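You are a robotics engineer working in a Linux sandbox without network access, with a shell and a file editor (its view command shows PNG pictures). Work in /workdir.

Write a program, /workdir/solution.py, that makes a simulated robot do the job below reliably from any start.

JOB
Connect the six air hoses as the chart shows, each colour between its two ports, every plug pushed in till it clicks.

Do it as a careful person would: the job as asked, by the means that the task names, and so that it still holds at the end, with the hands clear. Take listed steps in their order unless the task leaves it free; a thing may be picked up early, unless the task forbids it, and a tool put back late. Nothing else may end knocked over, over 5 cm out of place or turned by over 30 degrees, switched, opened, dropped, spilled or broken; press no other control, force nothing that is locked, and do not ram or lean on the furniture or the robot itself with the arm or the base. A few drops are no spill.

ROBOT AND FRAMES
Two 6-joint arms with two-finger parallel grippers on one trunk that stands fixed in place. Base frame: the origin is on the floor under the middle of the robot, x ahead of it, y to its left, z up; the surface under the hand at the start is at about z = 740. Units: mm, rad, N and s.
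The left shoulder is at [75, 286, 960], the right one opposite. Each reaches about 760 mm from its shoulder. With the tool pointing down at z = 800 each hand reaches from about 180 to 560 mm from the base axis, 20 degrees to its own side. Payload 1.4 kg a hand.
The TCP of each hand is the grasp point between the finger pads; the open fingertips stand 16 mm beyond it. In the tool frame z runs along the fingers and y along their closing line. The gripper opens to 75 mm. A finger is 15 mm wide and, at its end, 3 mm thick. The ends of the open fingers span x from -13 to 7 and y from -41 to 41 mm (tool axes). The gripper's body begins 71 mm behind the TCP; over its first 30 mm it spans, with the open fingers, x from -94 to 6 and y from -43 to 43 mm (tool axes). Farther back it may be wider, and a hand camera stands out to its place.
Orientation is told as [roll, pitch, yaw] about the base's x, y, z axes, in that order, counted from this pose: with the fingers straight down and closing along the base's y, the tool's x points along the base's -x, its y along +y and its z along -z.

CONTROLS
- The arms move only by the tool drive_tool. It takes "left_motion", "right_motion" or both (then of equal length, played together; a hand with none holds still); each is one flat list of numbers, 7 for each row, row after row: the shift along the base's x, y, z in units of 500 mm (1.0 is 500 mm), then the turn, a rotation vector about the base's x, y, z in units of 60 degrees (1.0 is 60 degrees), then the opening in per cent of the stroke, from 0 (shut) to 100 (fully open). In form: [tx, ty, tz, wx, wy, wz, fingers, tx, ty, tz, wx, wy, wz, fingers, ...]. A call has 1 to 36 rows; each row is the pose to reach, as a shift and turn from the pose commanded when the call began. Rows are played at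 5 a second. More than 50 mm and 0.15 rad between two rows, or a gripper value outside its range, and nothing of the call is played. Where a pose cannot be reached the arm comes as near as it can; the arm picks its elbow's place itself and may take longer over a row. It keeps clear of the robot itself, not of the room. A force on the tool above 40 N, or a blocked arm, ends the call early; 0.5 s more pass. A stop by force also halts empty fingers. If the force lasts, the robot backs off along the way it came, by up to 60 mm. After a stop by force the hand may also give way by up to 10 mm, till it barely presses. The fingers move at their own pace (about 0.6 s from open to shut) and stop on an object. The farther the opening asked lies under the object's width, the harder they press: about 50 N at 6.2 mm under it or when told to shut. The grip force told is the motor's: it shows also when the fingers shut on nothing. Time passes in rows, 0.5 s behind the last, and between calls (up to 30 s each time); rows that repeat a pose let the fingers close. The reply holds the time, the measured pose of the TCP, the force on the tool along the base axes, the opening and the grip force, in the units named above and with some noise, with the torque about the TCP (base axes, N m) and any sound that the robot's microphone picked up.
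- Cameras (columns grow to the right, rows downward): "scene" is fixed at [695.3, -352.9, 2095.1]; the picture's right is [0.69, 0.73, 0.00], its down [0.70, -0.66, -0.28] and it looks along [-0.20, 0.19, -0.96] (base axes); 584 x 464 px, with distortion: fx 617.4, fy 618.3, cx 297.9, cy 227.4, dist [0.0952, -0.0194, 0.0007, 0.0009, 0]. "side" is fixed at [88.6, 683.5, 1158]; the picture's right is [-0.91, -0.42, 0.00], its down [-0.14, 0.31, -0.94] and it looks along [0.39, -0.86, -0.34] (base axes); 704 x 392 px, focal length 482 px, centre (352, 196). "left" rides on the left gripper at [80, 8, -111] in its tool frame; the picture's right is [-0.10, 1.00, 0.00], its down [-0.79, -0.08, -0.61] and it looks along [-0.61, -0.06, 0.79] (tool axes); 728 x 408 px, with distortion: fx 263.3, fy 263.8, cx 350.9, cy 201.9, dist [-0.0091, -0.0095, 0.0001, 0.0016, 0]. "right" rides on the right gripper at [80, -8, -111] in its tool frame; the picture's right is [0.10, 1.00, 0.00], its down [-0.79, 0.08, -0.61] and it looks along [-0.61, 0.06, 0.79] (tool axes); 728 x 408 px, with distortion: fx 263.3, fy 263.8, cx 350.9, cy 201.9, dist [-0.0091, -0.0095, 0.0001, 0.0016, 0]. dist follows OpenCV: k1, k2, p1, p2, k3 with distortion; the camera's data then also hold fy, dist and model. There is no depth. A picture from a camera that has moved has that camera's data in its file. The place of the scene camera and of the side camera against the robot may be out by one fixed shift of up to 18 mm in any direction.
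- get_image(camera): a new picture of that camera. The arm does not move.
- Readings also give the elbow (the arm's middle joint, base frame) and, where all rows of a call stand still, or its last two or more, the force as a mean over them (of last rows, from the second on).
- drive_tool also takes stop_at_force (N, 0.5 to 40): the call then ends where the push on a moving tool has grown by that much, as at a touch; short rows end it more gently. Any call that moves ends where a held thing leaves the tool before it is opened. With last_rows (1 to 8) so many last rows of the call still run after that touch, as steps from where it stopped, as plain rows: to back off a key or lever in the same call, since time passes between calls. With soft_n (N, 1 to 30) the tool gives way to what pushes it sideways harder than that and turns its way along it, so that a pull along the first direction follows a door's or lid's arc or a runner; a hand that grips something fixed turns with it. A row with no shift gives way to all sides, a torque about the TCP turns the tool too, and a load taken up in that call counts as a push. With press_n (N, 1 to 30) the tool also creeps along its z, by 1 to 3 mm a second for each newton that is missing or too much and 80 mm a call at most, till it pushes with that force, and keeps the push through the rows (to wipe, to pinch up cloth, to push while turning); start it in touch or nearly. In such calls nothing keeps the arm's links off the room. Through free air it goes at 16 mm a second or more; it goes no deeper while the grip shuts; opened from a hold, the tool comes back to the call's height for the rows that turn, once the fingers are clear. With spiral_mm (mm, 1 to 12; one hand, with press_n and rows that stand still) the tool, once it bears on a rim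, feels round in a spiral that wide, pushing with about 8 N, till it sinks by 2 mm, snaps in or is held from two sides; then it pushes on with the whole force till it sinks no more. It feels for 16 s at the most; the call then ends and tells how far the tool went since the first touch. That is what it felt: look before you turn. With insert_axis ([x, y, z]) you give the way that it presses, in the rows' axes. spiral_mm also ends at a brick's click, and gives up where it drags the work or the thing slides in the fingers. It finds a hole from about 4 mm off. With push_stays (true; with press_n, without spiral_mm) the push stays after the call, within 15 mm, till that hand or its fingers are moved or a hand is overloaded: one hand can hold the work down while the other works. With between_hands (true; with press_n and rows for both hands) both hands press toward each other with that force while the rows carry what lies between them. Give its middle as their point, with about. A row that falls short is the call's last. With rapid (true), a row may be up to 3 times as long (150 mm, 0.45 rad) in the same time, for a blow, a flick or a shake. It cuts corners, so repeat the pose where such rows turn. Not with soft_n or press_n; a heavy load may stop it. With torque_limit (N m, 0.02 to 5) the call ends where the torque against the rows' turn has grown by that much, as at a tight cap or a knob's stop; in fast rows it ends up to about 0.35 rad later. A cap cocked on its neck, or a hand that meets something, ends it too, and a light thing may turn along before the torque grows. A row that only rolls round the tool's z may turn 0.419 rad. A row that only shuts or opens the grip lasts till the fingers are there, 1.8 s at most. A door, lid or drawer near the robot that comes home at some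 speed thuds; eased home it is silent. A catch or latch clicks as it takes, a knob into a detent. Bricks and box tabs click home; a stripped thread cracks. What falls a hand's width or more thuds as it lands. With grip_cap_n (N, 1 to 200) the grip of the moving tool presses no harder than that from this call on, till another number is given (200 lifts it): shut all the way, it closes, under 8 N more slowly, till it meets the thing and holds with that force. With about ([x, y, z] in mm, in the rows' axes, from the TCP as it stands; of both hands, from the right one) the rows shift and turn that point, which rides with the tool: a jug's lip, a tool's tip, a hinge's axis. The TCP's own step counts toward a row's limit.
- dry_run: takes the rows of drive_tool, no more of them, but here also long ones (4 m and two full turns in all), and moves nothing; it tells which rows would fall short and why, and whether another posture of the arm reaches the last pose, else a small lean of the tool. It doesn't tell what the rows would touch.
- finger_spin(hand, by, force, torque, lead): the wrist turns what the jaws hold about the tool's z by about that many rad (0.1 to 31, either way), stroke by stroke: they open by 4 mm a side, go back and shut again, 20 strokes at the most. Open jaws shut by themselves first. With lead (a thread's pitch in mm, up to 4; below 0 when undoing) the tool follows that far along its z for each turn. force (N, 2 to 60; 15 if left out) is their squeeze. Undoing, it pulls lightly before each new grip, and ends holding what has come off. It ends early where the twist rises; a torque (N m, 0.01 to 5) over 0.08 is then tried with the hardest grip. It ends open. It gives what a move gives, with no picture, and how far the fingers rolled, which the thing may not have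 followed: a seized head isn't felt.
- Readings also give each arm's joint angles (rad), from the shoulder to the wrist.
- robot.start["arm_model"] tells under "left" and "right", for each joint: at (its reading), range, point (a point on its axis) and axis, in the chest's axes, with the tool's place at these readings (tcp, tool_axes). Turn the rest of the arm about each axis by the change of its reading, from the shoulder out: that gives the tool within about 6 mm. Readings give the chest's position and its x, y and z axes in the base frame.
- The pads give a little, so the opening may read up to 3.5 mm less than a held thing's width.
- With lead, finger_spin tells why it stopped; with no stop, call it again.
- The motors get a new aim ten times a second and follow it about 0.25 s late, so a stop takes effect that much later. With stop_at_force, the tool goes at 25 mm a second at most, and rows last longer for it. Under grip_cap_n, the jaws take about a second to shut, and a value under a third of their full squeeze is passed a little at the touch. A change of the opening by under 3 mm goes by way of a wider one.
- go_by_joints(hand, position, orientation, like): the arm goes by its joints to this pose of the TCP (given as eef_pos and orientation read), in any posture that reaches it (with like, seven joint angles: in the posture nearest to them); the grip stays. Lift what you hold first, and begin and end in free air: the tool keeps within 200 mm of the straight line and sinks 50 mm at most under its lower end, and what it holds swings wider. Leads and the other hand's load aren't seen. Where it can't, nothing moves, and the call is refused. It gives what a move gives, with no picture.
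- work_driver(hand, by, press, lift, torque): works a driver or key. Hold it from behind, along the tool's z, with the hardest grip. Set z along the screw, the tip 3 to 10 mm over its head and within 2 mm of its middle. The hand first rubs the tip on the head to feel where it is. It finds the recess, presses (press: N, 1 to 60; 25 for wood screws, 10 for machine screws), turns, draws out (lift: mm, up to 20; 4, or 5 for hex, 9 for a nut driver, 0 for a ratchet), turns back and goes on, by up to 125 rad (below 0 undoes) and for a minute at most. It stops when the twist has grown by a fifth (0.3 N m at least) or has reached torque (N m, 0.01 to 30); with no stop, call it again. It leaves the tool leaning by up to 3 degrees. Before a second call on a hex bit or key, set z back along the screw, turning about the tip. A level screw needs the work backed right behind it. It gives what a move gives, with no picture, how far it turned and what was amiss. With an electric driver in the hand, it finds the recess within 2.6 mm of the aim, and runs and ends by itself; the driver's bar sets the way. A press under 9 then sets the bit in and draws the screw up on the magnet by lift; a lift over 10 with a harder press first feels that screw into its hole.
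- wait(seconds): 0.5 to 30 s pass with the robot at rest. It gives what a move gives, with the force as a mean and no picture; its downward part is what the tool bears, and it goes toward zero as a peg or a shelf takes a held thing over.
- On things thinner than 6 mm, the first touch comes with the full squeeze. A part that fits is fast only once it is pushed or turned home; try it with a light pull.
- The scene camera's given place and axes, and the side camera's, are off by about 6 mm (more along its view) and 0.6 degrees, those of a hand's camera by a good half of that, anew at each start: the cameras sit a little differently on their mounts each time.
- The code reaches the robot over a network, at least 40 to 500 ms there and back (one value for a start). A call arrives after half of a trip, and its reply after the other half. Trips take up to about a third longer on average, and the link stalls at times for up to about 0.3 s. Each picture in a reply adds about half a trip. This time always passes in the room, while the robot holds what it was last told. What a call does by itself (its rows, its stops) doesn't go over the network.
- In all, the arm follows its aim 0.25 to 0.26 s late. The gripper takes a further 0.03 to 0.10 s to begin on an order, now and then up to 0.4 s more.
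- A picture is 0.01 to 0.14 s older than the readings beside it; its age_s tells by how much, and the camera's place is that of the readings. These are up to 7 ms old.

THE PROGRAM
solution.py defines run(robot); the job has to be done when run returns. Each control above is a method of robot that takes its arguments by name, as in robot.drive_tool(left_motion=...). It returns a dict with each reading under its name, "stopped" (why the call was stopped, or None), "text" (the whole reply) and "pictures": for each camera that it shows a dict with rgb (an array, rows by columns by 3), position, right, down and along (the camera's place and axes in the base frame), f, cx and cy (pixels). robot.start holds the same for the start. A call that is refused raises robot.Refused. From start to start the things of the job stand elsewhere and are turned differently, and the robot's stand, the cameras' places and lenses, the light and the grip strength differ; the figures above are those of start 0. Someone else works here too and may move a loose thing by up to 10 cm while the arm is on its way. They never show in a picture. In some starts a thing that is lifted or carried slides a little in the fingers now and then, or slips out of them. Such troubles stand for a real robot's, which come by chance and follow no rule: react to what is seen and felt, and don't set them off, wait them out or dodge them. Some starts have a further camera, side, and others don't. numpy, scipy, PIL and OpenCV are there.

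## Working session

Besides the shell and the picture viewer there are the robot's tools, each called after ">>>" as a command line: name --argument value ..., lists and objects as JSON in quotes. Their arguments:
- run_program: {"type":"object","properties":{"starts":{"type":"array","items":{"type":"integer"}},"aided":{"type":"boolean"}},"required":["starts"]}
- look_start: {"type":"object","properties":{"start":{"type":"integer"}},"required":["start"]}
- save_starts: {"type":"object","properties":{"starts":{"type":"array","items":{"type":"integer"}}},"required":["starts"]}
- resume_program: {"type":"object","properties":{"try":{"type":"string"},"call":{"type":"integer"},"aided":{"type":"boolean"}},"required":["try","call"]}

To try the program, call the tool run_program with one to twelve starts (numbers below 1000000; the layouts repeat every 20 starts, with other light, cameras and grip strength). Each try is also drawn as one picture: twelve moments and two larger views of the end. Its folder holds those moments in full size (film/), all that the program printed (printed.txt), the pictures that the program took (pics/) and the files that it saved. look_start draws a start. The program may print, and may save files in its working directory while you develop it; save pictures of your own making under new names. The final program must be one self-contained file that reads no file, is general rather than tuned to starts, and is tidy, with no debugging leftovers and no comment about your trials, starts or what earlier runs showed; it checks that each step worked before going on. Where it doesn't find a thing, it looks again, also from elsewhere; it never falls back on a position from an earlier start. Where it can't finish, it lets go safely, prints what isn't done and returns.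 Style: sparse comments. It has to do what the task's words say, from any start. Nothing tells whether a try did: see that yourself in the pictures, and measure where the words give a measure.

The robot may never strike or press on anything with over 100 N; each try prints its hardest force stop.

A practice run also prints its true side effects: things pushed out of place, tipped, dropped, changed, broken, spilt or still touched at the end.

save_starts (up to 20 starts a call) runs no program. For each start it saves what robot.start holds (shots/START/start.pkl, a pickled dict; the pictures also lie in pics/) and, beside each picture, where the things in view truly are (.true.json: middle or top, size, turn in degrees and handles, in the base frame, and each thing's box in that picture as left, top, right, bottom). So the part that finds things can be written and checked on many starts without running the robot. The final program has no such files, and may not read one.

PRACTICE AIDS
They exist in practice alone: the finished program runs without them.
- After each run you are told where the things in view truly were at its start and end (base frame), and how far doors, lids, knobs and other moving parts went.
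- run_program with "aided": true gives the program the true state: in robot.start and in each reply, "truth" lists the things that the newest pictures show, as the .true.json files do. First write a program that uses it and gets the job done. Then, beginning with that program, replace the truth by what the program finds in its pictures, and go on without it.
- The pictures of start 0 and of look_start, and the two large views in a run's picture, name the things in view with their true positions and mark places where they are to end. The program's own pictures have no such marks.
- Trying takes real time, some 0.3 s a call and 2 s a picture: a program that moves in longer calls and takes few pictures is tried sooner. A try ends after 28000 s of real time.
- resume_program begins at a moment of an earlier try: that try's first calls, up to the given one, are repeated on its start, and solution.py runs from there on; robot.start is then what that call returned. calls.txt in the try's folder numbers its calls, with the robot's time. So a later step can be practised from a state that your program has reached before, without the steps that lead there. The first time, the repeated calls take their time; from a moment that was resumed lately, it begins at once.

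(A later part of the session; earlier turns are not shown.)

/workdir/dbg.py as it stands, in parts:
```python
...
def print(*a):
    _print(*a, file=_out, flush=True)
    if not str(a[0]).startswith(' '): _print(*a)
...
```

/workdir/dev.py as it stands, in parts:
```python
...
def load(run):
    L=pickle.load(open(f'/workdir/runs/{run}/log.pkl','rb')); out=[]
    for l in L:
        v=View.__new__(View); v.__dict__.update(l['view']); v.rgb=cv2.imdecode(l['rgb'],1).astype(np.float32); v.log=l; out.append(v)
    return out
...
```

```bash
cd /workdir && cat src/c_sight.py src/d_hand.py
```

```text
COLOURS = ('red', 'blue', 'black', 'yellow')
RADIUS, BODY, NOSE, TAIL = 7., 15., 27., 21.
FINGER_TIP = np.array([6., 1.6, 15.5])
FINGER = [np.array([[7, 0, 16], [7, 3, 16], [-9, 0, 16], [-9, 3, 16], [7, 0, -15], [7, 8.5, -15], [-32, 0, -15]]),
          np.array([[7, 0, -15], [7, 8.5, -15], [-32, 0, -15], [7, 0, -50], [7, 23, -50], [-58, 0, -48]]),
          np.array([[7, 0, -50], [7, 23, -50], [-58, 0, -48], [-94, 0, -56], [7, 25, -80], [7, 0, -80], [-94, 25, -80]])]


def finger_tips(view, mount):
    """Sides (+1, -1) and pixels of the fingertips that show clearly against a light ground."""
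    tips = []
    for side in (1, -1):
        corner = view.p + view.axes @ ([FINGER_TIP[0], side * view.width / 2 + 12, -2] - mount)
        across, down = -view.axes[:, 1] / 5, view.axes[:, 2] / 5
        light = view.sample(view.grid(corner, across, down, 121, 161)).max(2)
        dark, ground = np.percentile(light, 3), np.median(light[-40:])
        parts, _ = ndimage.label(light < (dark + ground) / 2)
        top = np.bincount(parts[10, 25:96], minlength=2)[1:]
        if ground < 1.5 * dark or not top.any():
            continue
        finger = parts == top.argmax() + 1
        row = np.flatnonzero(finger.sum(1) >= 4).max()
        if 25 < row < 150 and 2.2 < finger[row - 9:row - 3].sum() / 30 < 4.2:
            column = np.nonzero(finger[row - 6:row + 1])[1].mean()
            tips.append((side, view.project(corner + column * across + (row + .5) * down)))
    return tips


def paint_colours(view):
    """Adds maps of each hose colour, of brass, and of what the fingers leave free."""
    free = np.ones(view.rgb.shape[:2], np.uint8)
    for side in (1, -1):
        for part in FINGER:
            uv = view.project(view.tcp + ((part + [0, view.width / 2, 0]) * [1, side, 1]) @ view.axes.T)
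            cv2.fillConvexPoly(free, cv2.convexHull(np.round(uv).astype(np.int32)), 0)
    view.free = cv2.erode(free, np.ones((4, 4))).astype(np.float32)
    smooth = cv2.GaussianBlur(view.rgb, (0, 0), .7)
    uv = view.grid([-15, 480, 0], -8 * EY, -6 * EX, 121, 40)
    table = view.sample(uv, smooth)[view.inside(uv) & (view.sample(uv, view.free) > .9)]
    table = table[table.min(1) > .55 * table.max(1)]
    if len(table) < 20:
        table = smooth.reshape(-1, 3)
    table = np.median(table[table.sum(1) >= np.median(table.sum(1))], 0)
    r, g, b = np.moveaxis(smooth / table, 2, 0)
    ground = cv2.morphologyEx(cv2.resize(np.minimum(r, b), None, fx=.25, fy=.25, interpolation=cv2.INTER_AREA),
                              cv2.MORPH_CLOSE, np.ones((15, 15)))
    ground = cv2.resize(cv2.GaussianBlur(np.clip(ground, .55, 1.15), (0, 0), 2), r.shape[::-1])
    maps = {'red': (r - np.maximum(g, b)) / (r + .1), 'blue': (b - r) / (b + .1),
            'yellow': (np.minimum(r, g) - b) / (g + .1)}
    maps = {k: np.clip((m - .12) / .42, 0, 1) for k, m in maps.items()}
    maps['brass'] = np.clip(((np.minimum(r, 1.25 * g) - b) / (r + .1) - .1) / .33, 0, 1)
    tinted = np.maximum.reduce([maps['red'], maps['blue'], maps['brass']])
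    maps['black'] = np.clip((.68 - np.maximum.reduce([r, g, b]) / ground) / .28, 0, 1) * (1 - tinted)
    maps['light'] = g / ground
    view.maps = {k: m.astype(np.float32) for k, m in maps.items()}
    return view


def heading(yaw, tilt=0.):
    return np.stack(np.broadcast_arrays(np.cos(yaw) * np.cos(tilt), np.sin(yaw) * np.cos(tilt), np.sin(tilt)), -1)


def plug_probes():
    """Rows of: along, sideways, up to the camera, shift by the slant of view, part, wanted, weight."""
    rows = [(s, w, 0, 0, 0, 1, 1.) for s in (-8, -2, 4, 10) for w in (-5.3, 0, 5.3)]
    rows += [(s, w, 0, 0, 0, 0, 1.) for s in (-10, -3, 4, 11) for w in (-8.7, 8.7)]
    for w in (-4.5, 0, 4.5):
        bulge = np.sqrt(RADIUS ** 2 - w * w)
        rows += [(BODY - 1.8, w, 0, bulge, 0, 1, 1.), (-BODY + 1.8, w, 0, 4.5 if w == 0 else 0, 0, 1, .7)]
    rows += [(BODY + 3, w, 0, 5, 0, 0, 1.5) for w in (-5.5, 5.5)]
    rows += [(BODY + 2, 0, 0, RADIUS, 1, 1, 2.5), (NOSE - 2, 0, 0, 1, 1, 1, 2.5), (NOSE + 3, 0, 0, 2, 1, 0, 1.5)]
    rows += [(-BODY - 2.5, w, 0, 3, 2, 0, 1.5) for w in (-1.3, 1.3)]
    rows += [(s, 0, 0, 0, 0, 1, 1.2) for s in (-TAIL - 3, -TAIL - 8)]
    rows += [(-TAIL - 2, w, 0, -4, 0, 0, 1.) for w in (-6, 6)]
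    return np.array(rows, float).T


PROBES = plug_probes()


def plug_fit(view, colour, poses):
    """Evidence and weight of evidence for plugs at poses (x, y, z of the body's middle, yaw, tilt)."""
    along, sideways, _, slant, part, wanted, weight = PROBES
    axis = heading(poses[:, 3], poses[:, 4])
    ray = unit(poses[:, :3] - view.p)
    side = np.cross(axis, ray)
    sine = np.maximum(np.linalg.norm(side, axis=1, keepdims=True), .3)
    lean = (axis * ray).sum(1, keepdims=True) / sine
    reach = along + slant * np.maximum(lean, 0)
    uv = view.project(poses[:, None, :3] + reach[..., None] * axis[:, None] + sideways[:, None] * (side / sine)[:, None])
    value = view.sample(uv, view.maps[colour])
    value[:, part == 1] = view.sample(uv[:, part == 1], view.maps['brass'])
    weights = weight * view.sample(uv, view.free) * view.inside(uv)
    weights[:, (part == 1) & (wanted == 1)] *= np.clip((2.3 - lean) / .8, 0, 1)
    return (weights * np.where(wanted, 2 * value - 1, 1 - 2 * value)).sum(1), weights.sum(1)


def plug_score(views, colour, poses):
    fits = np.array([plug_fit(view, colour, poses) for view in views])
    return fits[:, 0].sum(0) / (fits[:, 1].sum(0) + 6)


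def refine_plug(views, colour, pose, spread):
    """The best pose near the given one; spread tells how far each of its numbers may be off."""
    draw = np.random.default_rng(0)
    mean, shape = np.array(pose, float), np.diag(spread) * .8
    for _ in range(7):
        poses = mean + draw.normal(size=(260, 5)) @ shape
        poses[:, 2] = np.maximum(poses[:, 2], RADIUS - .7)
        cost = .004 * (((poses - pose) / spread) ** 2).sum(1)
        cost += .004 * np.maximum(RADIUS - 1 - poses[:, 2] + BODY * abs(poses[:, 4]), 0) ** 2
        cost += .03 * np.tanh((poses[:, 2] - RADIUS) / 4) ** 2 + .03 * np.tanh(poses[:, 4] / .15) ** 2
        best = poses[np.argsort(cost - plug_score(views, colour, poses))[:30]]
        mean = best.mean(0)
        shape = np.linalg.cholesky(1.6 * np.cov(best.T) + 1e-3 * np.diag(spread) ** 2).T
    return mean, plug_score(views, colour, mean[None])[0]


class Plug:
    def __init__(self, colour, pose, score):
        self.colour, self.pose, self.score = colour, pose, score
        self.p, self.axis = pose[:3], heading(pose[3], pose[4])

    def at(self, along):
        return self.p + np.multiply.outer(along, self.axis)


def find_plugs(views, colours=COLOURS):
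    """Loose plugs on the table before the rack, best first."""
    plugs = []
    disc = cv2.getStructuringElement(cv2.MORPH_ELLIPSE, (5, 5)).astype(np.float32)
    yaws = np.radians(np.arange(-180, 180, 12))
    for colour in colours:
        starts = []
        for view in views:
            uv = view.grid([-14, 560, RADIUS], -2 * EY, -2 * EX, 561, 160)
            thick = cv2.filter2D(view.sample(uv, view.maps[colour] * view.free), -1, disc / disc.sum())
            bare = cv2.blur(view.sample(uv, (view.maps['light'] > .75).astype(np.float32)), (25, 25))
            rows, columns = np.nonzero((thick > .8) & (bare > .2))
            if not len(rows):
                continue
            poses = np.zeros((len(rows), len(yaws), 5))
            poses[..., 0], poses[..., 1] = (-14 - 2 * rows)[:, None], (560 - 2 * columns)[:, None]
            poses[..., 2], poses[..., 3] = RADIUS, yaws
            poses = poses.reshape(-1, 5)
            scores = np.concatenate([plug_score([view], colour, poses[k:k + 20000]) for k in range(0, len(poses), 20000)])
            for _ in range(8):
                k = scores.argmax()
                if scores[k] < .38:
                    break
                starts.append((scores[k], view, poses[k]))
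                scores[(np.linalg.norm(poses[:, :2] - poses[k, :2], axis=1) < 12) & (np.cos(poses[:, 3] - poses[k, 3]) > .6)] = -1
        found = []
        for _, view, pose in sorted(starts, key=lambda s: -s[0]):
            if any(np.linalg.norm(p.p - pose[:3]) < 5 and p.axis @ heading(pose[3]) > .9 for p in found):
                continue
            raised = np.tile(pose, (8, 1))
            raised[:, :3] += np.outer(np.arange(8) * 2.5, (view.p - pose[:3]) / (view.p[2] - RADIUS))
            pose = raised[np.argmax(plug_score(views, colour, raised) - .004 * np.arange(8))]
            found.append(Plug(colour, *refine_plug(views, colour, pose, np.array([3, 3, 3, .15, .1]))))
        plugs += found
    kept = []
    for plug in sorted(plugs, key=lambda p: -p.score):
        if plug.score > .35 and not any(p.colour == plug.colour and np.linalg.norm(p.p - plug.p) < 11.5 for p in kept):
            kept.append(plug)
    return kept


RACK_GUESS = np.array([525., 0, 740])
STROKE = 75.
SLACK = np.array([.8, .8, 1.3, .002, .004, .002])


def attitude(pitch, yaw=0., roll=0.):
    """Tool axes with the fingers leaning forward by pitch; degrees."""
    return rot(np.radians(yaw) * EZ) @ rot(np.radians(roll) * EX) @ rot(-np.radians(pitch) * EY) @ DOWN


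class Hand:
    """One arm. A Kalman filter learns from each picture how far its readings are off."""

    def __init__(self, robot, side, rack):
        self.robot, self.side, self.rack = robot, side, rack
        self.sign = 1 if side == 'left' else -1
        self.model = robot.start['arm_model'][side]
        self.reply = robot.start
        self.aim = self.read()
        self.opening = STROKE
        view = View(robot.start['pictures'][side])
        self.told_mount = self.aim[1].T @ (view.p - self.aim[0])
        self.mount_axes = self.aim[1].T @ view.R
        self.mount = self.told_mount.copy()
        # rack origin, joint offsets, sag, camera seat (shift, turn) and the slack of the present pose
        self.error = np.zeros(24)
        self.spread = np.diag(np.r_[40, 120, 3, [.025] * 6, [.02] * 3, [3.] * 3, [.006] * 3, SLACK] ** 2)
        self.seen_from = self.aim[0]
        self.lost = True

    def read(self):
        return (np.array(self.reply[self.side + '_eef_pos'], float),
                Rotation.from_euler('xyz', self.reply[self.side + '_orientation']).as_matrix() @ DOWN)

    @property
    def width(self):
        return self.reply[self.side + '_gripper_width']

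    @property
    def force(self):
        return np.array(self.reply[self.side + '_contact_force'], float)

    def slopes(self, camera, axes):
        """How the camera's shift and turn depend on the error terms."""
        R, t, joints, sag = np.eye(3), np.array(self.reply['chest position'], float), [], []
        for axis, point, rest, angle in zip(self.model['axis'], self.model['point'], self.model['at'],
                                            self.reply[self.side + '_joint angles']):
            if any(axis):
                axis, point = R @ axis, R @ point + t
                joints.append(np.r_[np.cross(axis, camera - point), axis])
                sag.append(joints[-1] * (axis @ np.cross(EZ, camera - point)) / 300)
                step = rot(axis * (angle - rest))
                R, t = step @ R, step @ (t - point) + point
        return np.c_[np.eye(6)[:, :3], np.array(joints).T, np.array(sag[1:4]).T, np.kron(np.eye(2), axes), np.eye(6)]

    def pose(self):
        """Where the tool truly is, as well as that is known."""
        p, R = self.read()
        camera = p + R @ self.told_mount
        d = self.slopes(camera, R) @ self.error
        R = rot(d[3:]) @ R
        return camera - RACK_GUESS + d[:3] - R @ self.mount, R

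    def loosen(self, share):
        keep = np.r_[np.ones(18), np.full(6, np.sqrt(1 - share))]
        self.error *= keep
        self.spread = self.spread * np.outer(keep, keep) + np.diag(np.r_[np.zeros(18), share * SLACK ** 2])

    def look(self):
        """A picture, placed in the rack frame, with the tool's pose as tcp and axes."""
        view = View(self.robot.get_image(camera=self.side)['pictures'][self.side])
        here = self.read()[0]
        self.loosen(min(1, .15 + np.linalg.norm(here - self.seen_from) / 100))
        self.seen_from = here
        J = self.slopes(view.p, view.R @ self.mount_axes.T)
        d, doubt = J @ self.error, J @ self.spread @ J.T
        p0, R0 = view.p, view.R = view.p - RACK_GUESS + d[:3], rot(d[3:]) @ view.R
        rough = np.sqrt(doubt[3:, 3:].trace()) > .012
        known = self.rack.locate(view, doubt, 190 if self.lost else 25 if rough else 4)
        if known is None and not self.lost and not rough:
            known = self.rack.locate(view, doubt, 25)
        if known is not None:
            gain = self.spread @ J.T @ np.linalg.inv(doubt)
            self.error += gain @ np.r_[view.p - p0, turn_of(view.R @ R0.T)]
            self.spread -= gain @ (doubt - np.linalg.inv(np.linalg.inv(doubt) + known)) @ gain.T
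            self.lost = False
        view.axes = view.R @ self.mount_axes.T
        view.tcp = view.p - view.axes @ self.mount
        view.width = self.width
        return view

    def to_aim(self, p, R):
        """The reading at which the tool would truly have this pose."""
        read_p, read_R = self.read()
        true_p, true_R = self.pose()
        return read_p + p - true_p, R @ true_R.T @ read_R

    def drive(self, aims, opening=None, step=35., hold=0, **options):
        """Plays rows through the aims, which are poses in the readings' terms."""
        if opening is not None:
            self.opening = opening
        path, (p0, R0) = [], self.aim
        for p, R in aims:
            turn = turn_of(R @ R0.T)
            count = max(1, int(np.ceil(max(np.linalg.norm(p - p0) / step, np.linalg.norm(turn) / .12))))
            path += [(p0 + (p - p0) * k / count, rot(turn * k / count) @ R0) for k in range(1, count + 1)]
            p0, R0 = p, R
        path += path[-1:] * hold
        for first in range(0, len(path), 36):
            rows = [np.r_[(p - self.aim[0]) / 500, turn_of(R @ self.aim[1].T) * 3 / np.pi, self.opening / STROKE * 100]
                    for p, R in path[first:first + 36]]
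            self.reply = self.robot.drive_tool(**{self.side + '_motion': np.ravel(rows).tolist()}, **options)
            self.aim = path[first + len(rows) - 1]
            if self.reply['stopped']:
                self.aim = self.read()
                return False
        return True

    def go(self, *poses, **options):
        return self.drive([self.to_aim(p, R) for p, R in poses], **options)

    def shift(self, by, turn=np.zeros(3), **options):
        return self.drive([(self.aim[0] + by, rot(turn) @ self.aim[1])], **options)

    def gauge_fingers(self, views):
        """Finds the camera's seat on the hand from where the fingertips show."""
        tips = [(view, side, uv) for view in views for side, uv in finger_tips(view, self.mount)]
        if len(tips) < 3:
            return False

        def misses(mount):
            return np.ravel([view.pixels(((FINGER_TIP + [0, view.width / 2, 0]) * [1, side, 1] - mount) @ self.mount_axes) - uv
                             for view, side, uv in tips])

        fit = least_squares(lambda m: np.r_[misses(m), (m - self.told_mount) / 15], self.mount, loss='soft_l1', f_scale=.4)
        if np.sort(abs(misses(fit.x)))[5] > 1.:
            return False
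        self.mount = fit.x
        return True
```

```bash
cd /workdir && cat exp2.py dbg.py dev.py
```

```text
PITCH = 24.
def run(robot):
    rack = Rack()
    hands = [Hand(robot, s, rack) for s in ('left', 'right')]
    for h in hands:
        h.drive([(np.array([330, 350. * h.sign, 1000]), attitude(0))], opening=0)
    h = hands[0]
    h.drive([(np.array([380, 120., 900]), attitude(18))]); h.look()
    h.go((np.array([-110, 400., 130]), attitude(15, -10)), opening=75); a = h.look()
    h.shift(np.zeros(3), opening=35, hold=2); b = h.look()
    print(' fingers', h.gauge_fingers([a, b]), h.mount)
    def survey():
        vs = []
        for y in (260., 60.):
            h.go((np.array([-210, y, 170]), attitude(0)), opening=0); vs.append(paint_colours(h.look()))
        return find_plugs(vs)
    def pick(plug):
        TAG[0] = 'pick'
        def grasp(plug):
            R = attitude(PITCH, np.degrees(plug.pose[3]))
            return plug.at(-9) - 6.7 * EZ - R @ [6, 0, 15.5], R
        p, R = grasp(plug)
        h.go((p + [0, 0, 90], R), (p + [0, 0, 28], R), opening=28)
        v = paint_colours(h.look())
        plug = Plug(plug.colour, *refine_plug([v], plug.colour, plug.pose, np.array([2, 2, 1, .1, .03])))
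        print(' plug', plug.pose, plug.score)
        p, R = grasp(plug)
        h.go((p + [0, 0, 12], R))
        h.go((p - [0, 0, 2], R), step=8); h.look()
        h.shift(np.zeros(3), opening=0, hold=2)
        v = h.look()
        return v.axes.T @ (plug.at(NOSE) - v.tcp) * [1, 0, 1]
    def insert(port, nose, off, mode):
        TAG[0] = 'insert'
        R = attitude(PITCH)
        goal = np.array([0, PORTS[port], PORT_Z]) + off - R @ nose
        p0, R0 = h.pose()
        h.go((p0 + [-5, 0, 50], R0), (goal + [-25, 0, 10], R), (goal + [-12, 0, 0], R)); h.look()
        for _ in range(2):
            h.go((goal + [-5, 0, 0], R)); v = h.look()
        print(' nose at', v.tcp + v.axes @ nose)
        robot.get_image(camera='scene')
        if mode == 'push':
            for _ in range(6):
                h.shift(5 * EX, step=2.5); p, Q = h.pose(); print(' nose at', p + Q @ nose)
                if h.force[0] < -25: break
        else:
            h.shift(np.zeros(3), hold=2, press_n=22, spiral_mm=4, insert_axis=[1, 0, 0])
            h.aim = h.read()
        v = h.look(); print(' nose at', v.tcp + v.axes @ nose)
        h.aim = h.read()
        robot.get_image(camera='side')
        h.shift(-6 * EX); p, Q = h.pose(); print(' nose at', p + Q @ nose)
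        h.shift(4 * EX)
        h.shift(np.zeros(3), opening=24, hold=1); h.look()
        h.shift(np.array([-15, 0, 50])); rack.filled.add(port); h.look()
    for colour, ports, modes in (('red', ('P', 'AIR'), ('push', 'spiral')), ('black', ('B', 'IN'), ('push', 'spiral'))):
        for port, mode in zip(ports, modes):
            P = [p for p in survey() if p.colour == colour and p.p[1] > -80]
            print(' plugs', [(p.pose, p.score) for p in P])
            nose = pick(min(P, key=lambda p: abs(p.p[1] - PORTS[port]) - 300 * p.score))
            print(' nose', nose)
            insert(port, nose, np.array([0, 0, 0.]) if colour == 'red' else np.array([0, 2, 0.]), mode)
    survey()


import pickle, time
LOG = []
_out = open('debug.txt', 'w')
_print = print
def print(*a):
    _print(*a, file=_out, flush=True)
    if not str(a[0]).startswith(' '): _print(*a)
np.set_printoptions(precision=1, suppress=True, linewidth=200)
def rpy(R): return np.degrees(Rotation.from_matrix(R @ DOWN).as_euler('xyz'))
_look, _drive = Hand.look, Hand.drive
def look(self, *a, **k):
    t = time.process_time()
    v = _look(self, *a, **k)
    LOG.append(dict(n=len(LOG), side=self.side, rgb=cv2.imencode('.png', v.rgb.astype(np.uint8))[1], view={k: x for k, x in v.__dict__.items() if k != 'rgb'}, mount=self.mount.copy(),
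                    reply={k: x for k, x in self.reply.items() if k not in ('pictures', 'arm_model')}, filled=set(self.rack.filled), error=self.error.copy(), tag=TAG[0], truth=TRUTH[0]))
    print('  look', len(LOG) - 1, 'call', CALLS[0], self.side, 'marks', None if v.marks is None else len(v.marks[0]), 'tcp', v.tcp, rpy(v.axes), 'slack', self.error[18:21], self.error[21:] * 57.3, 'cpu %.1f' % (time.process_time() - t))
    return v
def drive(self, aims, *a, **k):
    ok = _drive(self, aims, *a, **k)
    r = self.reply; p, R = self.pose()
    extra = [l for l in r['text'].split('\n') if not l.startswith(('left_', 'right_', 'chest', 'clock', 'left joints', 'right joints'))]
    print('  drive call', CALLS[0], 't=%.1f' % r['clock'], self.side, 'at', p, rpy(R), 'lag', aims[-1][0] - self.read()[0], 'F', self.force, 'w', self.width, r[self.side + '_finger_force'], k or '', r['stopped'] or '', extra or '')
    return ok
Hand.look, Hand.drive = look, drive
TAG = ['']; CALLS = [0]; TRUTH = [None]
class Spy:
    def __init__(s, r): s._r = r
    def __getattr__(s, n):
        f = getattr(s._r, n)
        if n not in ('drive_tool', 'get_image', 'wait', 'dry_run', 'go_by_joints'): return f
        def g(**k):
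            out = f(**k); CALLS[0] += 1
            if out.get('truth'): TRUTH[0] = out['truth']
            return out
        return g
_run = run
def run(robot):
    try:
        _run(Spy(robot))
    finally:
        pickle.dump(LOG, open('log.pkl', 'wb'))
import glob, pickle, time, json, sys
for f in sorted(glob.glob('/workdir/src/*.py')): exec(compile(open(f).read(), f, 'exec'))
np.set_printoptions(precision=2,suppress=True,linewidth=180)
def save(name, im, k=1):
    im=np.clip(im,0,255).astype(np.uint8)
    if k!=1: im=cv2.resize(im,None,fx=k,fy=k,interpolation=cv2.INTER_CUBIC if k>1 else cv2.INTER_AREA)
    cv2.imwrite('/workdir/v/'+name+'.png', im[:,:,::-1] if im.ndim==3 else im)
def tile(ims,n):
    h=max(i.shape[0] for i in ims); w=max(i.shape[1] for i in ims)
    ims=[np.pad(i,((0,h-i.shape[0]),(0,w-i.shape[1]),(0,0))) for i in ims]
    while len(ims)%n: ims.append(np.zeros_like(ims[0]))
    return np.vstack([np.hstack(ims[i:i+n]) for i in range(0,len(ims),n)])
def load(run):
    L=pickle.load(open(f'/workdir/runs/{run}/log.pkl','rb')); out=[]
    for l in L:
        v=View.__new__(View); v.__dict__.update(l['view']); v.rgb=cv2.imdecode(l['rgb'],1).astype(np.float32); v.log=l; out.append(v)
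    return out
def up(v): return np.ascontiguousarray(v.rgb[::-1,::-1])
def draw(v,plugs,k=2):
    im=cv2.resize(np.clip(v.rgb,0,255).astype(np.uint8),None,fx=k,fy=k,interpolation=cv2.INTER_CUBIC)
    T=[]
    for p in plugs:
        u=(v.project(p.at(np.array([-TAIL,0,NOSE])))+.5)*k-.5; u=[tuple(int(round(a)) for a in b) for b in u]
        cv2.line(im,u[0],u[2],(0,255,0),1); cv2.circle(im,u[2],2,(255,0,255),-1); T.append((u[1],'%.2f'%p.score))
    im=np.ascontiguousarray(im[::-1,::-1])
    for u,t in T: cv2.putText(im,t,(im.shape[1]-u[0]+8,im.shape[0]-u[1]),0,.45,(255,255,255))
    return im
def truth_plugs(T):
    out=[]
    for t in (T['things'] if isinstance(T,dict) else T):
        if 'plug' in t['name']:
            yaw=np.radians(t['yaw']+90); tl=np.radians(t['tilt']); a=np.array([np.cos(yaw)*np.sin(tl),np.sin(yaw)*np.sin(tl),np.cos(tl)])
            out.append((t['name'].split()[0],np.array(t['centre']),a))
    return out
```

```bash
cd /workdir && ls runs runs/004_start4 && cat runs/004_start4/debug.txt | cut -c1-260 | sed -n 1,90p
```

```text
runs:
002_start0
003_start1
003_start14
003_start4
003_start7
004_start4

runs/004_start4:
calls.txt
debug.txt
film
film.png
log.pkl
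pics
printed.txt
solution.py
  drive call 1 t=2.5 left at [-195.3  350.6  258.5] [ 0.4 -0.2  0.3] lag [ 0.3 -0.6  1.5] F [-3.3  0.3 -1.6] w 0.0 42.6 {'opening': 0}  
  drive call 2 t=4.4 right at [-194.9 -348.2  258.2] [-0.2 -0.1 -0.2] lag [-0.1 -1.8  1.8] F [-2.8  0.4 -2.3] w 0.0 43.4 {'opening': 0}  
  drive call 3 t=6.8 left at [-144.8  122.   161.4] [  0.  -17.8   0. ] lag [-0.2 -2.  -1.4] F [ 0.5 -0.4  0.4] w 0.0 41.8   
  look 0 call 4 left marks 38 tcp [-115.3  173.4  160.3] [  0.4 -16.   -1. ] slack [0.  0.  0.2] [ 0.  0. -0.] cpu 1.1
  drive call 5 t=10.3 left at [-108.3  397.4  129.5] [ -1.1 -15.   -9.5] lag [-0.4 -2.   0.8] F [-2.7 -0.6  0.1] w 75.0 0.0 {'opening': 75}  
  look 1 call 6 left marks 22 tcp [-109.6  399.1  128. ] [ -1.  -14.8  -9.3] slack [-0.1  0.1 -0.3] [0.  0.1 0.1] cpu 0.1
  drive call 7 t=12.2 left at [-109.9  399.1  127.9] [ -1.  -14.9  -9.4] lag [-0.3 -2.4  1.2] F [ 2.7 -0.2  0.6] w 35.0 0.1 {'opening': 35, 'hold': 2}  
  look 2 call 8 left marks 22 tcp [-111.   399.7  128.3] [ -0.9 -15.1  -9.5] slack [-0.2  0.1 -0.1] [0.  0.1 0.1] cpu 0.1
 fingers True [  81.8    6.9 -111.9]
  drive call 9 t=14.4 left at [-209.1  263.5  169.5] [ 0.7  0.7 -0.3] lag [-0.8 -1.2  1.6] F [ 0.4  0.5 -0.6] w 0.0 44.0 {'opening': 0}  
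  look 3 call 10 left marks 33 tcp [-208.   263.7  171.2] [ 0.6  0.  -0.3] slack [0.  0.2 0.2] [ 0.  -0.1  0. ] cpu 0.1
  drive call 11 t=16.8 left at [-208.1   63.3  169. ] [ 0.7 -0.1 -0.1] lag [-0.8 -0.9 -0.7] F [-2.1  2.5 -0.6] w 0.0 43.4 {'opening': 0}  
  look 4 call 12 left marks 23 tcp [-206.9   62.2  168.8] [ 0.5 -0.4 -0.2] slack [ 0.2 -0.1 -0.1] [-0.  -0.1 -0.1] cpu 0.1
 plugs [(array([-62.5, 345.4,   6.5,   0.1,  -0.1]), np.float64(0.8036366452773412)), (array([-54.5, 275. ,   7.4,   0.2,  -0.1]), np.float64(0.7764656638105712))]
  drive call 13 t=20.6 left at [-67.3 272.4  47.1] [ -0.6 -23.7  10.3] lag [-0.7 -0.8 -1.3] F [0.1 0.1 1.5] w 28.0 0.0 {'opening': 28}  
  look 5 call 14 left marks 12 tcp [-68.  271.5  45.6] [ -0.7 -23.8  10.3] slack [-0.3 -0.4 -0.7] [-0.  -0.1 -0.1] cpu 0.1
 plug [-53.5 275.6   7.2   0.1  -0.1] 0.7605322907368343
  drive call 15 t=21.9 left at [-63.8 275.4  29. ] [  0.  -24.1   7.3] lag [ 0.5 -1.1  0.8] F [-0.8 -0.1  2.2] w 28.0 0.1   
  drive call 16 t=23.0 left at [-63.1 275.1  16.7] [  0.  -24.1   7.3] lag [-0.2 -0.7 -0.9] F [-3.8  0.   8.9] w 28.0 0.0 {'step': 8}  
  look 6 call 17 left marks 9 tcp [-62.3 274.8  16.5] [ -0.1 -24.4   7.3] slack [-0.4 -0.4 -0.8] [ 0.  -0.3 -0.2] cpu 0.1
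  drive call 18 t=24.9 left at [-61.8 273.1  16.8] [ -0.5 -24.6   7.4] lag [-1.3  1.  -0.8] F [-3.2 -0.1  7.7] w 12.3 56.8 {'opening': 0, 'hold': 2}  
  look 7 call 19 left marks 9 tcp [-60.8 272.8  16.2] [ -0.6 -24.7   7.4] slack [-0.3 -0.5 -1.1] [-0.  -0.4 -0.2] cpu 0.1
 nose [-26.7   0.   24.5]
  drive call 20 t=27.7 left at [-46.7  94.7  54.4] [  0.  -23.9   0.1] lag [ 0.9 -2.4 -1. ] F [-2.8  2.7  0.3] w 12.3 57.0   
  look 8 call 21 left marks 30 tcp [-46.5  94.7  54.1] [  0.  -23.7   0.3] slack [-0.2 -0.1 -0.2] [ 0.  -0.  -0.1] cpu 0.1
  drive call 22 t=29.2 left at [-40.9  92.1  53.8] [  0.  -23.9   0. ] lag [ 1.4 -2.1  1. ] F [-2.1  1.7 -0.9] w 12.3 57.3   
  look 9 call 23 left marks 30 tcp [-40.3  91.6  53.9] [  0. -24.   0.] slack [-0.3 -0.1 -0.2] [ 0.1 -0.1 -0.1] cpu 0.1
  drive call 24 t=30.5 left at [-39.8  91.3  54.7] [ -0. -24.  -0.] lag [ 0.4 -1.3  0.2] F [-2.9  0.9 -0.3] w 12.3 57.3   
  look 10 call 25 left marks 30 tcp [-39.5  91.1  54.5] [ -0.1 -24.1   0. ] slack [-0.3 -0.2 -0.3] [ 0.1 -0.1 -0.1] cpu 0.1
 nose at [-5.1 91.1 43.1]
  drive call 27 t=32.3 left at [-34.7  89.9  55.2] [ -0.2 -24.3   0.3] lag [ 0.1 -0.  -0.4] F [-2.6  2.1  0.1] w 12.3 57.0 {'step': 2.5}  
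 nose at [-0.3 90.  43.8]
  drive call 28 t=33.4 left at [-32.4  90.1  55. ] [ -0.2 -23.7   0.1] lag [ 2.8 -0.2 -0.2] F [-5.2  3.  -0.4] w 12.3 57.3 {'step': 2.5}  
 nose at [ 2.  90.  43.3]
  drive call 29 t=34.5 left at [-30.6  90.4  55.1] [  0.2 -22.9  -0.2] lag [ 6.1 -0.6 -0.3] F [-5.4  2.5  2.3] w 12.3 57.5 {'step': 2.5}  
 nose at [ 3.5 90.4 42.9]
  drive call 30 t=35.6 left at [-29.1  90.9  55.2] [  0.4 -22.1  -0.5] lag [ 9.6 -1.1 -0.4] F [-6.9  0.9  4.1] w 12.3 56.9 {'step': 2.5}  
 nose at [ 4.9 90.8 42.5]
  drive call 31 t=36.7 left at [-27.1  91.1  55.5] [  0.7 -21.4  -0.6] lag [12.6 -1.4 -0.7] F [-8.7  1.7  5. ] w 12.3 56.8 {'step': 2.5}  
 nose at [ 6.8 91.1 42.4]
  drive call 32 t=37.8 left at [-26.3  91.9  55.5] [  0.5 -20.4  -0.8] lag [16.9 -2.2 -0.7] F [-9.4  1.5  6.8] w 12.3 56.8 {'step': 2.5}  
 nose at [ 7.3 91.7 41.9]
  look 11 call 33 left marks 27 tcp [-27.2  90.3  56.5] [  0.4 -20.3  -0.9] slack [-1.4 -0.8  0.7] [-0.   0.1 -0.2] cpu 0.1
 nose at [ 6.3 89.9 42.8]
  drive call 35 t=39.4 left at [-28.3  89.8  56.7] [  0.2 -20.9  -1. ] lag [-5.5  0.8 -0.1] F [-2.4 -1.3  8.7] w 12.3 57.3   
 nose at [ 5.4 89.3 43.3]
  drive call 36 t=40.3 left at [-28.   90.1  56.4] [  0.4 -20.6  -1. ] lag [-1.8  0.5  0.2] F [-9.5  2.3  7.2] w 12.3 56.8   
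  drive call 37 t=41.6 left at [-23.7  89.2  54.8] [ -0.1 -21.3  -0.8] lag [-6.2  1.4  1.7] F [-6.3  2.5  3.9] w 24.4 0.5 {'opening': 24, 'hold': 1}  
  look 12 call 38 left marks 25 tcp [-22.8  89.7  53.9] [ -0.1 -21.4  -0.7] slack [-1.1 -0.5  0.1] [-0.   0.  -0.1] cpu 0.1
  drive call 39 t=43.1 left at [-27.6  88.9 102.7] [  0.  -23.7  -0.3] lag [-16.4   2.1   3. ] F [ 0.9  0.4 -2.7] w 24.4 0.0   
  look 13 call 40 left marks 35 tcp [-25.5  91.4 101.3] [  0.1 -23.4  -0. ] slack [ 0.6  0.8 -0.4] [0.1 0.1 0.2] cpu 0.1
  drive call 41 t=45.8 left at [-188.6  254.2  174.9] [-0.5 -3.8  1.4] lag [-20.1   4.1  -0.4] F [ 2.  -1.1  0.3] w 0.0 40.1 {'opening': 0}  
  look 14 call 42 left marks 34 tcp [-188.7  253.8  175.4] [-0.5 -4.   1.4] slack [ 0.   0.4 -0. ] [0.1 0.  0.1] cpu 0.1
  drive call 43 t=48.0 left at [-193.9   60.8  167.2] [ 0.  -3.8  0.8] lag [-15.3   1.4   0.9] F [-1.9  2.5 -0.4] w 0.0 39.3 {'opening': 0}  
  look 15 call 44 left marks 27 tcp [-193.9   59.5  167.6] [-0.2 -3.9  0.6] slack [ 0.  -0.3  0.2] [-0. -0. -0.] cpu 0.1
 plugs [(array([-85.8, 250.3,  11.1,   0.7,  -0.1]), np.float64(0.5683493467976302))]
  drive call 45 t=51.5 left at [-81.2 237.1  50.6] [ -0.3 -27.6  40.2] lag [-16.    5.3  -0.9] F [-1.7  0.7  1.3] w 28.0 0.0 {'opening': 28}  
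  look 16 call 46 left marks 8 tcp [-80.4 238.6  50.1] [ -0.2 -27.7  40.2] slack [-0.   0.3  0. ] [-0.  -0.1  0.1] cpu 0.1
 plug [-84.1 251.8  10.6   0.7  -0.2] 0.7090682989469135
  drive call 47 t=52.8 left at [-77.5 241.4  35.3] [ -0.2 -27.4  42.6] lag [-13.9   3.9  -1. ] F [-1.9  1.2  0.9] w 28.0 0.1   
  drive call 48 t=53.9 left at [-75.3 241.4  28.2] [ -0.3 -27.9  42.6] lag [-16.    3.8  -8.1] F [-5.4 -2.9 21. ] w 28.0 0.1 {'step': 8}  
  look 17 call 49 left marks 8 tcp [-74.  238.2  29.2] [ -0.4 -28.2  42.6] slack [ 0.1 -1.   1.3] [ 0.  -0.3  0. ] cpu 0.1
  drive call 50 t=55.7 left at [-74.9 239.1  23.7] [ -0.4 -27.9  42.8] lag [-16.1   3.3  -1.9] F [-0.3 -0.3  1.7] w 0.0 43.2 {'opening': 0, 'hold': 2}  
  look 18 call 51 left marks 4 tcp [-74.2 239.6  21.1] [ -0.2 -27.9  42.8] slack [ 0.1 -0.6 -0.5] [ 0.  -0.2  0. ] cpu 0.1
 nose [-17.2   0.   26.4]
  drive call 52 t=58.8 left at [-20.6 296.1  59. ] [ -1.6 -26.8   1.6] lag [-16.6   3.    0.7] F [-3.4  0.5  0. ] w 0.0 43.1   
  look 19 call 53 left marks 11 tcp [-21.1 296.6  58.7] [ -1.6 -26.3   1.7] slack [-0.1 -0.1  0.7] [0.  0.2 0.1] cpu 0.1
  drive call 54 t=60.0 left at [-18.5 296.3  59. ] [ -0.9 -26.4   1.1] lag [-13.    3.7   1.6] F [-6.5  1.4  5.1] w 0.0 42.8   
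  look 20 call 55 left marks 12 tcp [-18.4 296.7  59. ] [ -1.  -26.2   1.2] slack [-0.4  0.4  1.3] [-0.1  0.3  0.1] cpu 0.1
  drive call 56 t=61.3 left at [-19.1 296.5  59.4] [ -0.9 -26.2   1.1] lag [-12.3   3.5   1.2] F [-4.7  0.7  4.2] w 0.0 43.2   
  look 21 call 57 left marks 10 tcp [-18.6 296.8  59.1] [ -0.8 -26.3   1. ] slack [-0.4  0.7  1.2] [-0.   0.2  0.1] cpu 0.1
 nose at [  8.5 296.9  43. ]
  drive call 59 t=73.6 left at [-18.4 304.7  70.8] [ -1.4 -19.7   0. ] lag [-12.8  -4.5  -9.7] F [-10.4  -2.4   3.7] w 0.0 43.6 {'hold': 2, 'press_n': 22, 'spiral_mm': 4, 'insert_axis': [1, 0, 0]}  ['the left tool went since the first touch: [-1.4, 4.6, 10.1]'
  look 22 call 60 left marks 13 tcp [-20.7 301.9  69.9] [ -1.5 -19.3  -0.2] slack [-2.1 -1.3  1.5] [-0.1  0.6 -0.2] cpu 0.1
 nose at [  4.2 301.1  50.7]
  drive call 62 t=75.2 left at [-19.7 302.2  70.6] [ -1.5 -20.7  -0.2] lag [-7.1 -0.5 -0.5] F [-2.1 -1.7 -0.5] w 0.0 43.3   
 nose at [  5.7 301.4  52. ]
  drive call 63 t=76.0 left at [-19.6 302.5  70.8] [ -1.3 -20.2  -0.2] lag [-3.2 -0.8 -0.6] F [-13.9  -0.1   0.8] w 0.0 43.6   
  drive call 64 t=77.3 left at [-19.5 310.1  71.9] [  0.8 -20.   -0.2] lag [-3.3 -8.5 -1.6] F [-12.3   1.8   4. ] w 23.8 0.1 {'opening': 24, 'hold': 1}  
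  look 23 call 65 left marks 10 tcp [-17.8 313.5  71. ] [  0.9 -20.2  -0.1] slack [-1.   1.   0.6] [-0.   0.4  0. ] cpu 0.1
  drive call 66 t=78.8 left at [ -2.5 310.7 125. ] [  0.1 -27.    0.1] lag [-33.2  -5.8  -6.8] F [ 1.8 -0.1 -0.3] w 24.1 0.1   
  look 24 call 67 left marks 13 tcp [ -0.5 310.3 125.3] [  0.1 -27.    0.2] slack [-0.1  0.6  0.9] [-0.   0.4  0.1] cpu 0.1
  drive call 68 t=81.0 left at [-176.7  265.5  184.4] [ 1.9 -8.1  0.1] lag [-33.   -4.2 -10.3] F [-0.4  0.  -0.2] w 0.0 43.9 {'opening': 0}  
  look 25 call 69 left marks 34 tcp [-175.6  264.8  185. ] [ 2.  -8.4  0. ] slack [ 0.1 -0.2  0.6] [0.  0.  0.1] cpu 0.1
  drive call 70 t=83.3 left at [-174.    67.5  178.6] [ 1.7 -8.5  0.1] lag [-34.4  -5.6 -10.8] F [-2.1  2.6 -0.7] w 0.0 44.1 {'opening': 0}  
  look 26 call 71 left marks 31 tcp [-174.1   67.3  178. ] [ 1.5 -8.5  0. ] slack [ 0.1 -0.   0.2] [-0.1  0.  -0. ] cpu 0.1
 plugs [(array([-84.3,  17.8,   6.5,   0. ,  -0.1]), np.float64(0.7877983505858317)), (array([-88.7,  87.5,   6.7,   0. ,  -0.1]), np.float64(0.5884638479683134))]
  drive call 72 t=86.2 left at [-60.2  22.2  55.8] [  1.3 -31.7   1.4] lag [-34.5  -3.5 -13.8] F [ 0.4 -0.4  1.9] w 28.0 0.1 {'opening': 28}  
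  look 27 call 73 left marks 27 tcp [-61.4  21.3  55.4] [  1.3 -32.    1.2] slack [-1.1 -0.6 -0.3] [ 0.  -0.3 -0.1] cpu 0.1
 plug [-82.6  17.7   7.    0.   -0.1] 0.8625831857323648
```

View /workdir/start0/pics/000_scene.png

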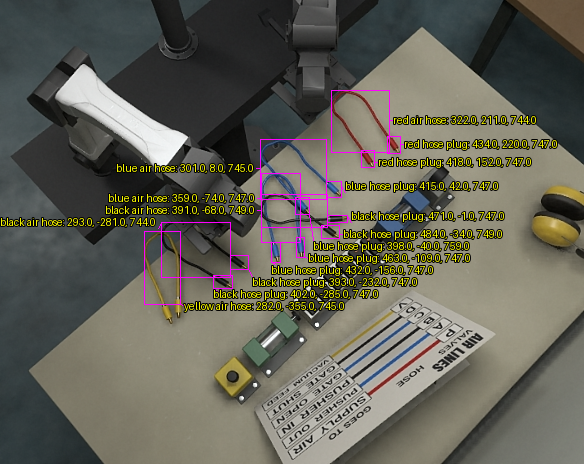

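View /workdir/runs/004_start4/film.png

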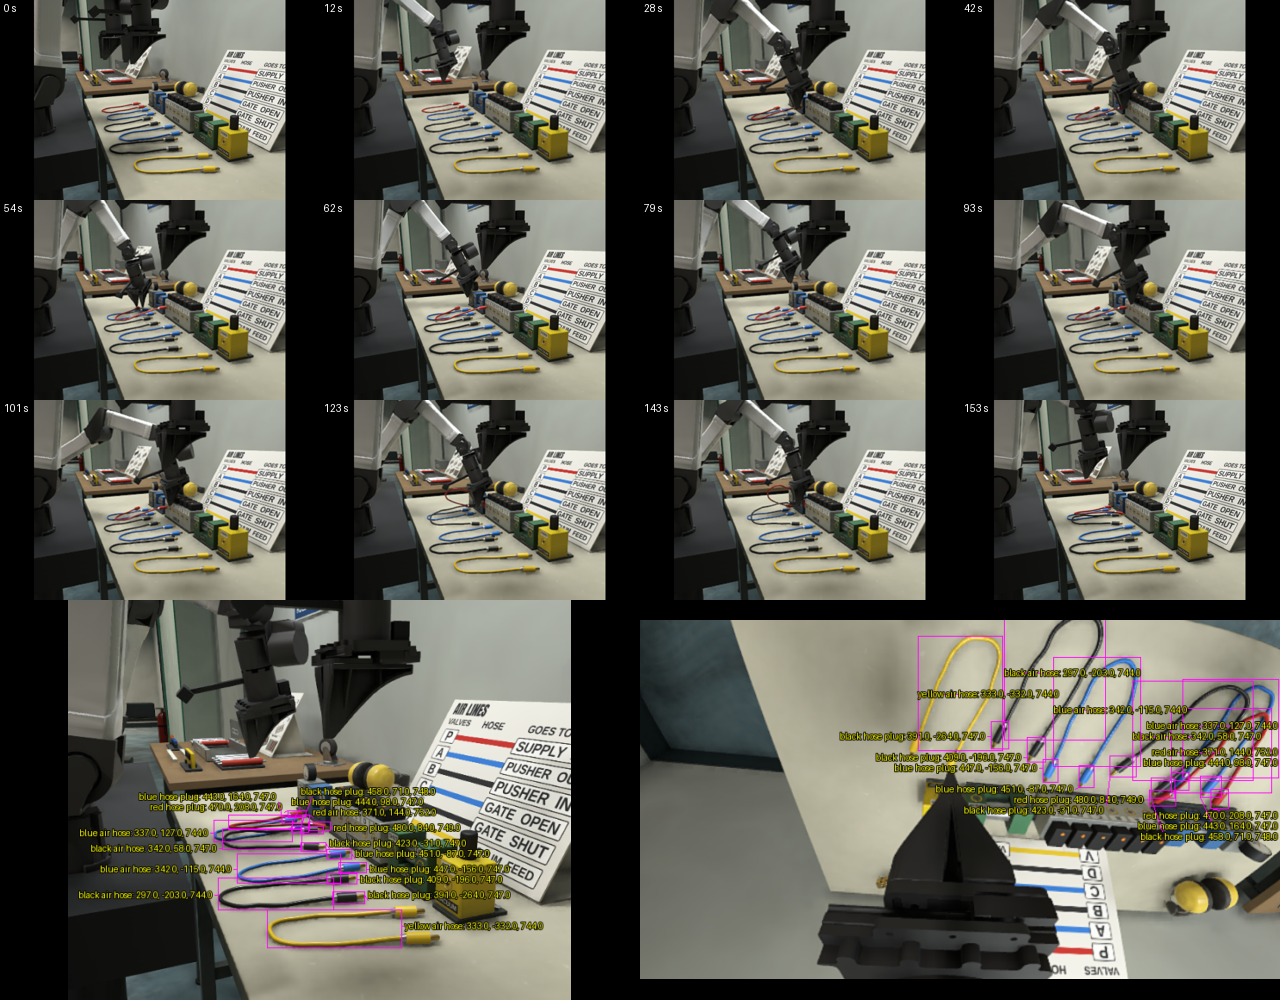

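```bash
cd /workdir && grep -n "went\|stopp\|commanded" runs/004_start4/debug.txt | cut -c1-700; cat runs/004_start4/printed.txt | tail -20; cat > m11.py <<'E'
from dev import *
V=load('004_start4')
print(V[11].log['reply']['text'])
print(V[11].log['reply'].keys())
s=pickle.load(open('shots/0/start.pkl','rb'))
print(s['arm_model']['left'])
E
python m11.py
```

```text
73:  drive call 59 t=73.6 left at [-18.4 304.7  70.8] [ -1.4 -19.7   0. ] lag [-12.8  -4.5  -9.7] F [-10.4  -2.4   3.7] w 0.0 43.6 {'hold': 2, 'press_n': 22, 'spiral_mm': 4, 'insert_axis': [1, 0, 0]}  ['the left tool went since the first touch: [-1.4, 4.6, 10.1]']
104:  drive call 86 t=97.0 left at [-16.8  24.9  88.7] [  1.  -21.4  -3. ] lag [ 17.9  -5.5 -21.9] F [-1.1  0.5  1.3] w 0.0 0.1 {'step': 2.5} stopped in row 2 (left hand): the force on the tool passed its limit at 40 N (the readings are from after the stop); the commanded pose is now the measured one ['stops so far: 1, the hardest at 40 N', 'stopped in row 2 (left hand): the force on the tool passed its limit at 40 N (the readings are from after the stop); the commanded pose is now the measured one']
139:  drive call 111 t=122.9 left at [-26.1 135.3  50. ] [ -4.7 -22.5   0.3] lag [ 7.8 20.5  3.7] F [-0.9 -1.6  0.2] w 4.5 57.0  stopped in row 6 (left hand): the force on the tool passed its limit at 40 N (the readings are from after the stop); the commanded pose is now the measured one ['stops so far: 2, the hardest at 40 N', 'stopped in row 6 (left hand): the force on the tool passed its limit at 40 N (the readings are from after the stop); the commanded pose is now the measured one']
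146:  drive call 118 t=143.0 left at [-20.9 136.7  60.7] [ -5.  -18.5  -2. ] lag [ 9.6 19.6 -6.1] F [-10.2 -11.7  -8. ] w 4.5 57.2 {'hold': 2, 'press_n': 22, 'spiral_mm': 4, 'insert_axis': [1, 0, 0]}  ['the left tool went since the first touch: [3.4, -0.1, 7.0]', 'stops so far: 2, the hardest at 40 N']
clock: 37.8
left_eef_pos: [468.8, 38.6, 798.8]
left_orientation: [-0.002, -0.375, 0.007]
left_contact_force: [-9.4, 1.5, 6.8]
left_torque: [0.02, -0.21, 0.07]
left_gripper_width: 12.3
left_finger_force: 56.8
left_joint angles: [0.592, 0.824, 0.0, 1.389, 0.613, 1.777, 0.565]
left_elbow: [237.2, 181.0, 1139.0]
right_eef_pos: [329.7, -348.4, 998.2]
right_orientation: [-0.002, -0.002, -0.003]
right_contact_force: [-0.5, 0.2, -1.2]
right_torque: [-0.02, -0.04, -0.02]
right_gripper_width: 0.0
right_finger_force: 43.1
right_joint angles: [-0.152, 0.173, 0.0, 1.566, 1.403, 1.573, -0.148]
right_elbow: [125.1, -310.0, 1219.9]
left joints allow a turn about the tool's z of: [2.618, -1.396]
chest position: [-0.0, 0.0, 959.7]
chest axes: [[1.0, 0.0, 0.0003], [0.0, 1.0, 0.0], [-0.0003, 0.0, 1.0]]
dict_keys(['stopped', 'text', 'clock', 'left_eef_pos', 'left_orientation', 'left_contact_force', 'left_torque', 'left_gripper_width', 'left_finger_force', 'left_joint angles', 'left_elbow', 'right_eef_pos', 'right_orientation', 'right_contact_force', 'right_torque', 'right_gripper_width', 'right_finger_force', 'right_joint angles', 'right_elbow', "left joints allow a turn about the tool's z of", 'chest position', 'chest axes', 'truth'])
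{'at': [0.75311, 0.26791, 0.0, 1.44356, 1.42489, 1.57481, 0.74805], 'range': [[-2.58309, 3.01942], [-1.53589, 2.05949], [0.0, 0.0], [0.03491, 3.05433], [-1.53589, 1.53589], [0.03491, 3.10669], [-2.05949, 2.05949]], 'point': [[60.0, 300.0, -40.9], [74.6, 286.3, 0.0], [74.6, 286.3, 0.0], [125.6, 238.5, 254.6], [308.7, 66.8, 279.6], [337.8, 39.6, 205.8], [309.2, 66.6, 170.3]], 'axis': [[0.0, 0.0, -1.0], [0.6839, 0.7296, 0.0], [0.0, 0.0, 0.0], [0.6839, 0.7296, 0.0], [0.6839, 0.7296, 0.0], [0.7296, -0.6839, 0.0053], [-0.0065, 0.0007, 1.0]], 'slides': [False, False, False, False, False, False, False], 'tcp': [266.1, 66.7, 39.0], 'tool_axes': [[-1.0, 0.0051, -0.0065], [0.0051, 1.0, -0.0007], [0.0065, -0.0007, -1.0]]}
```

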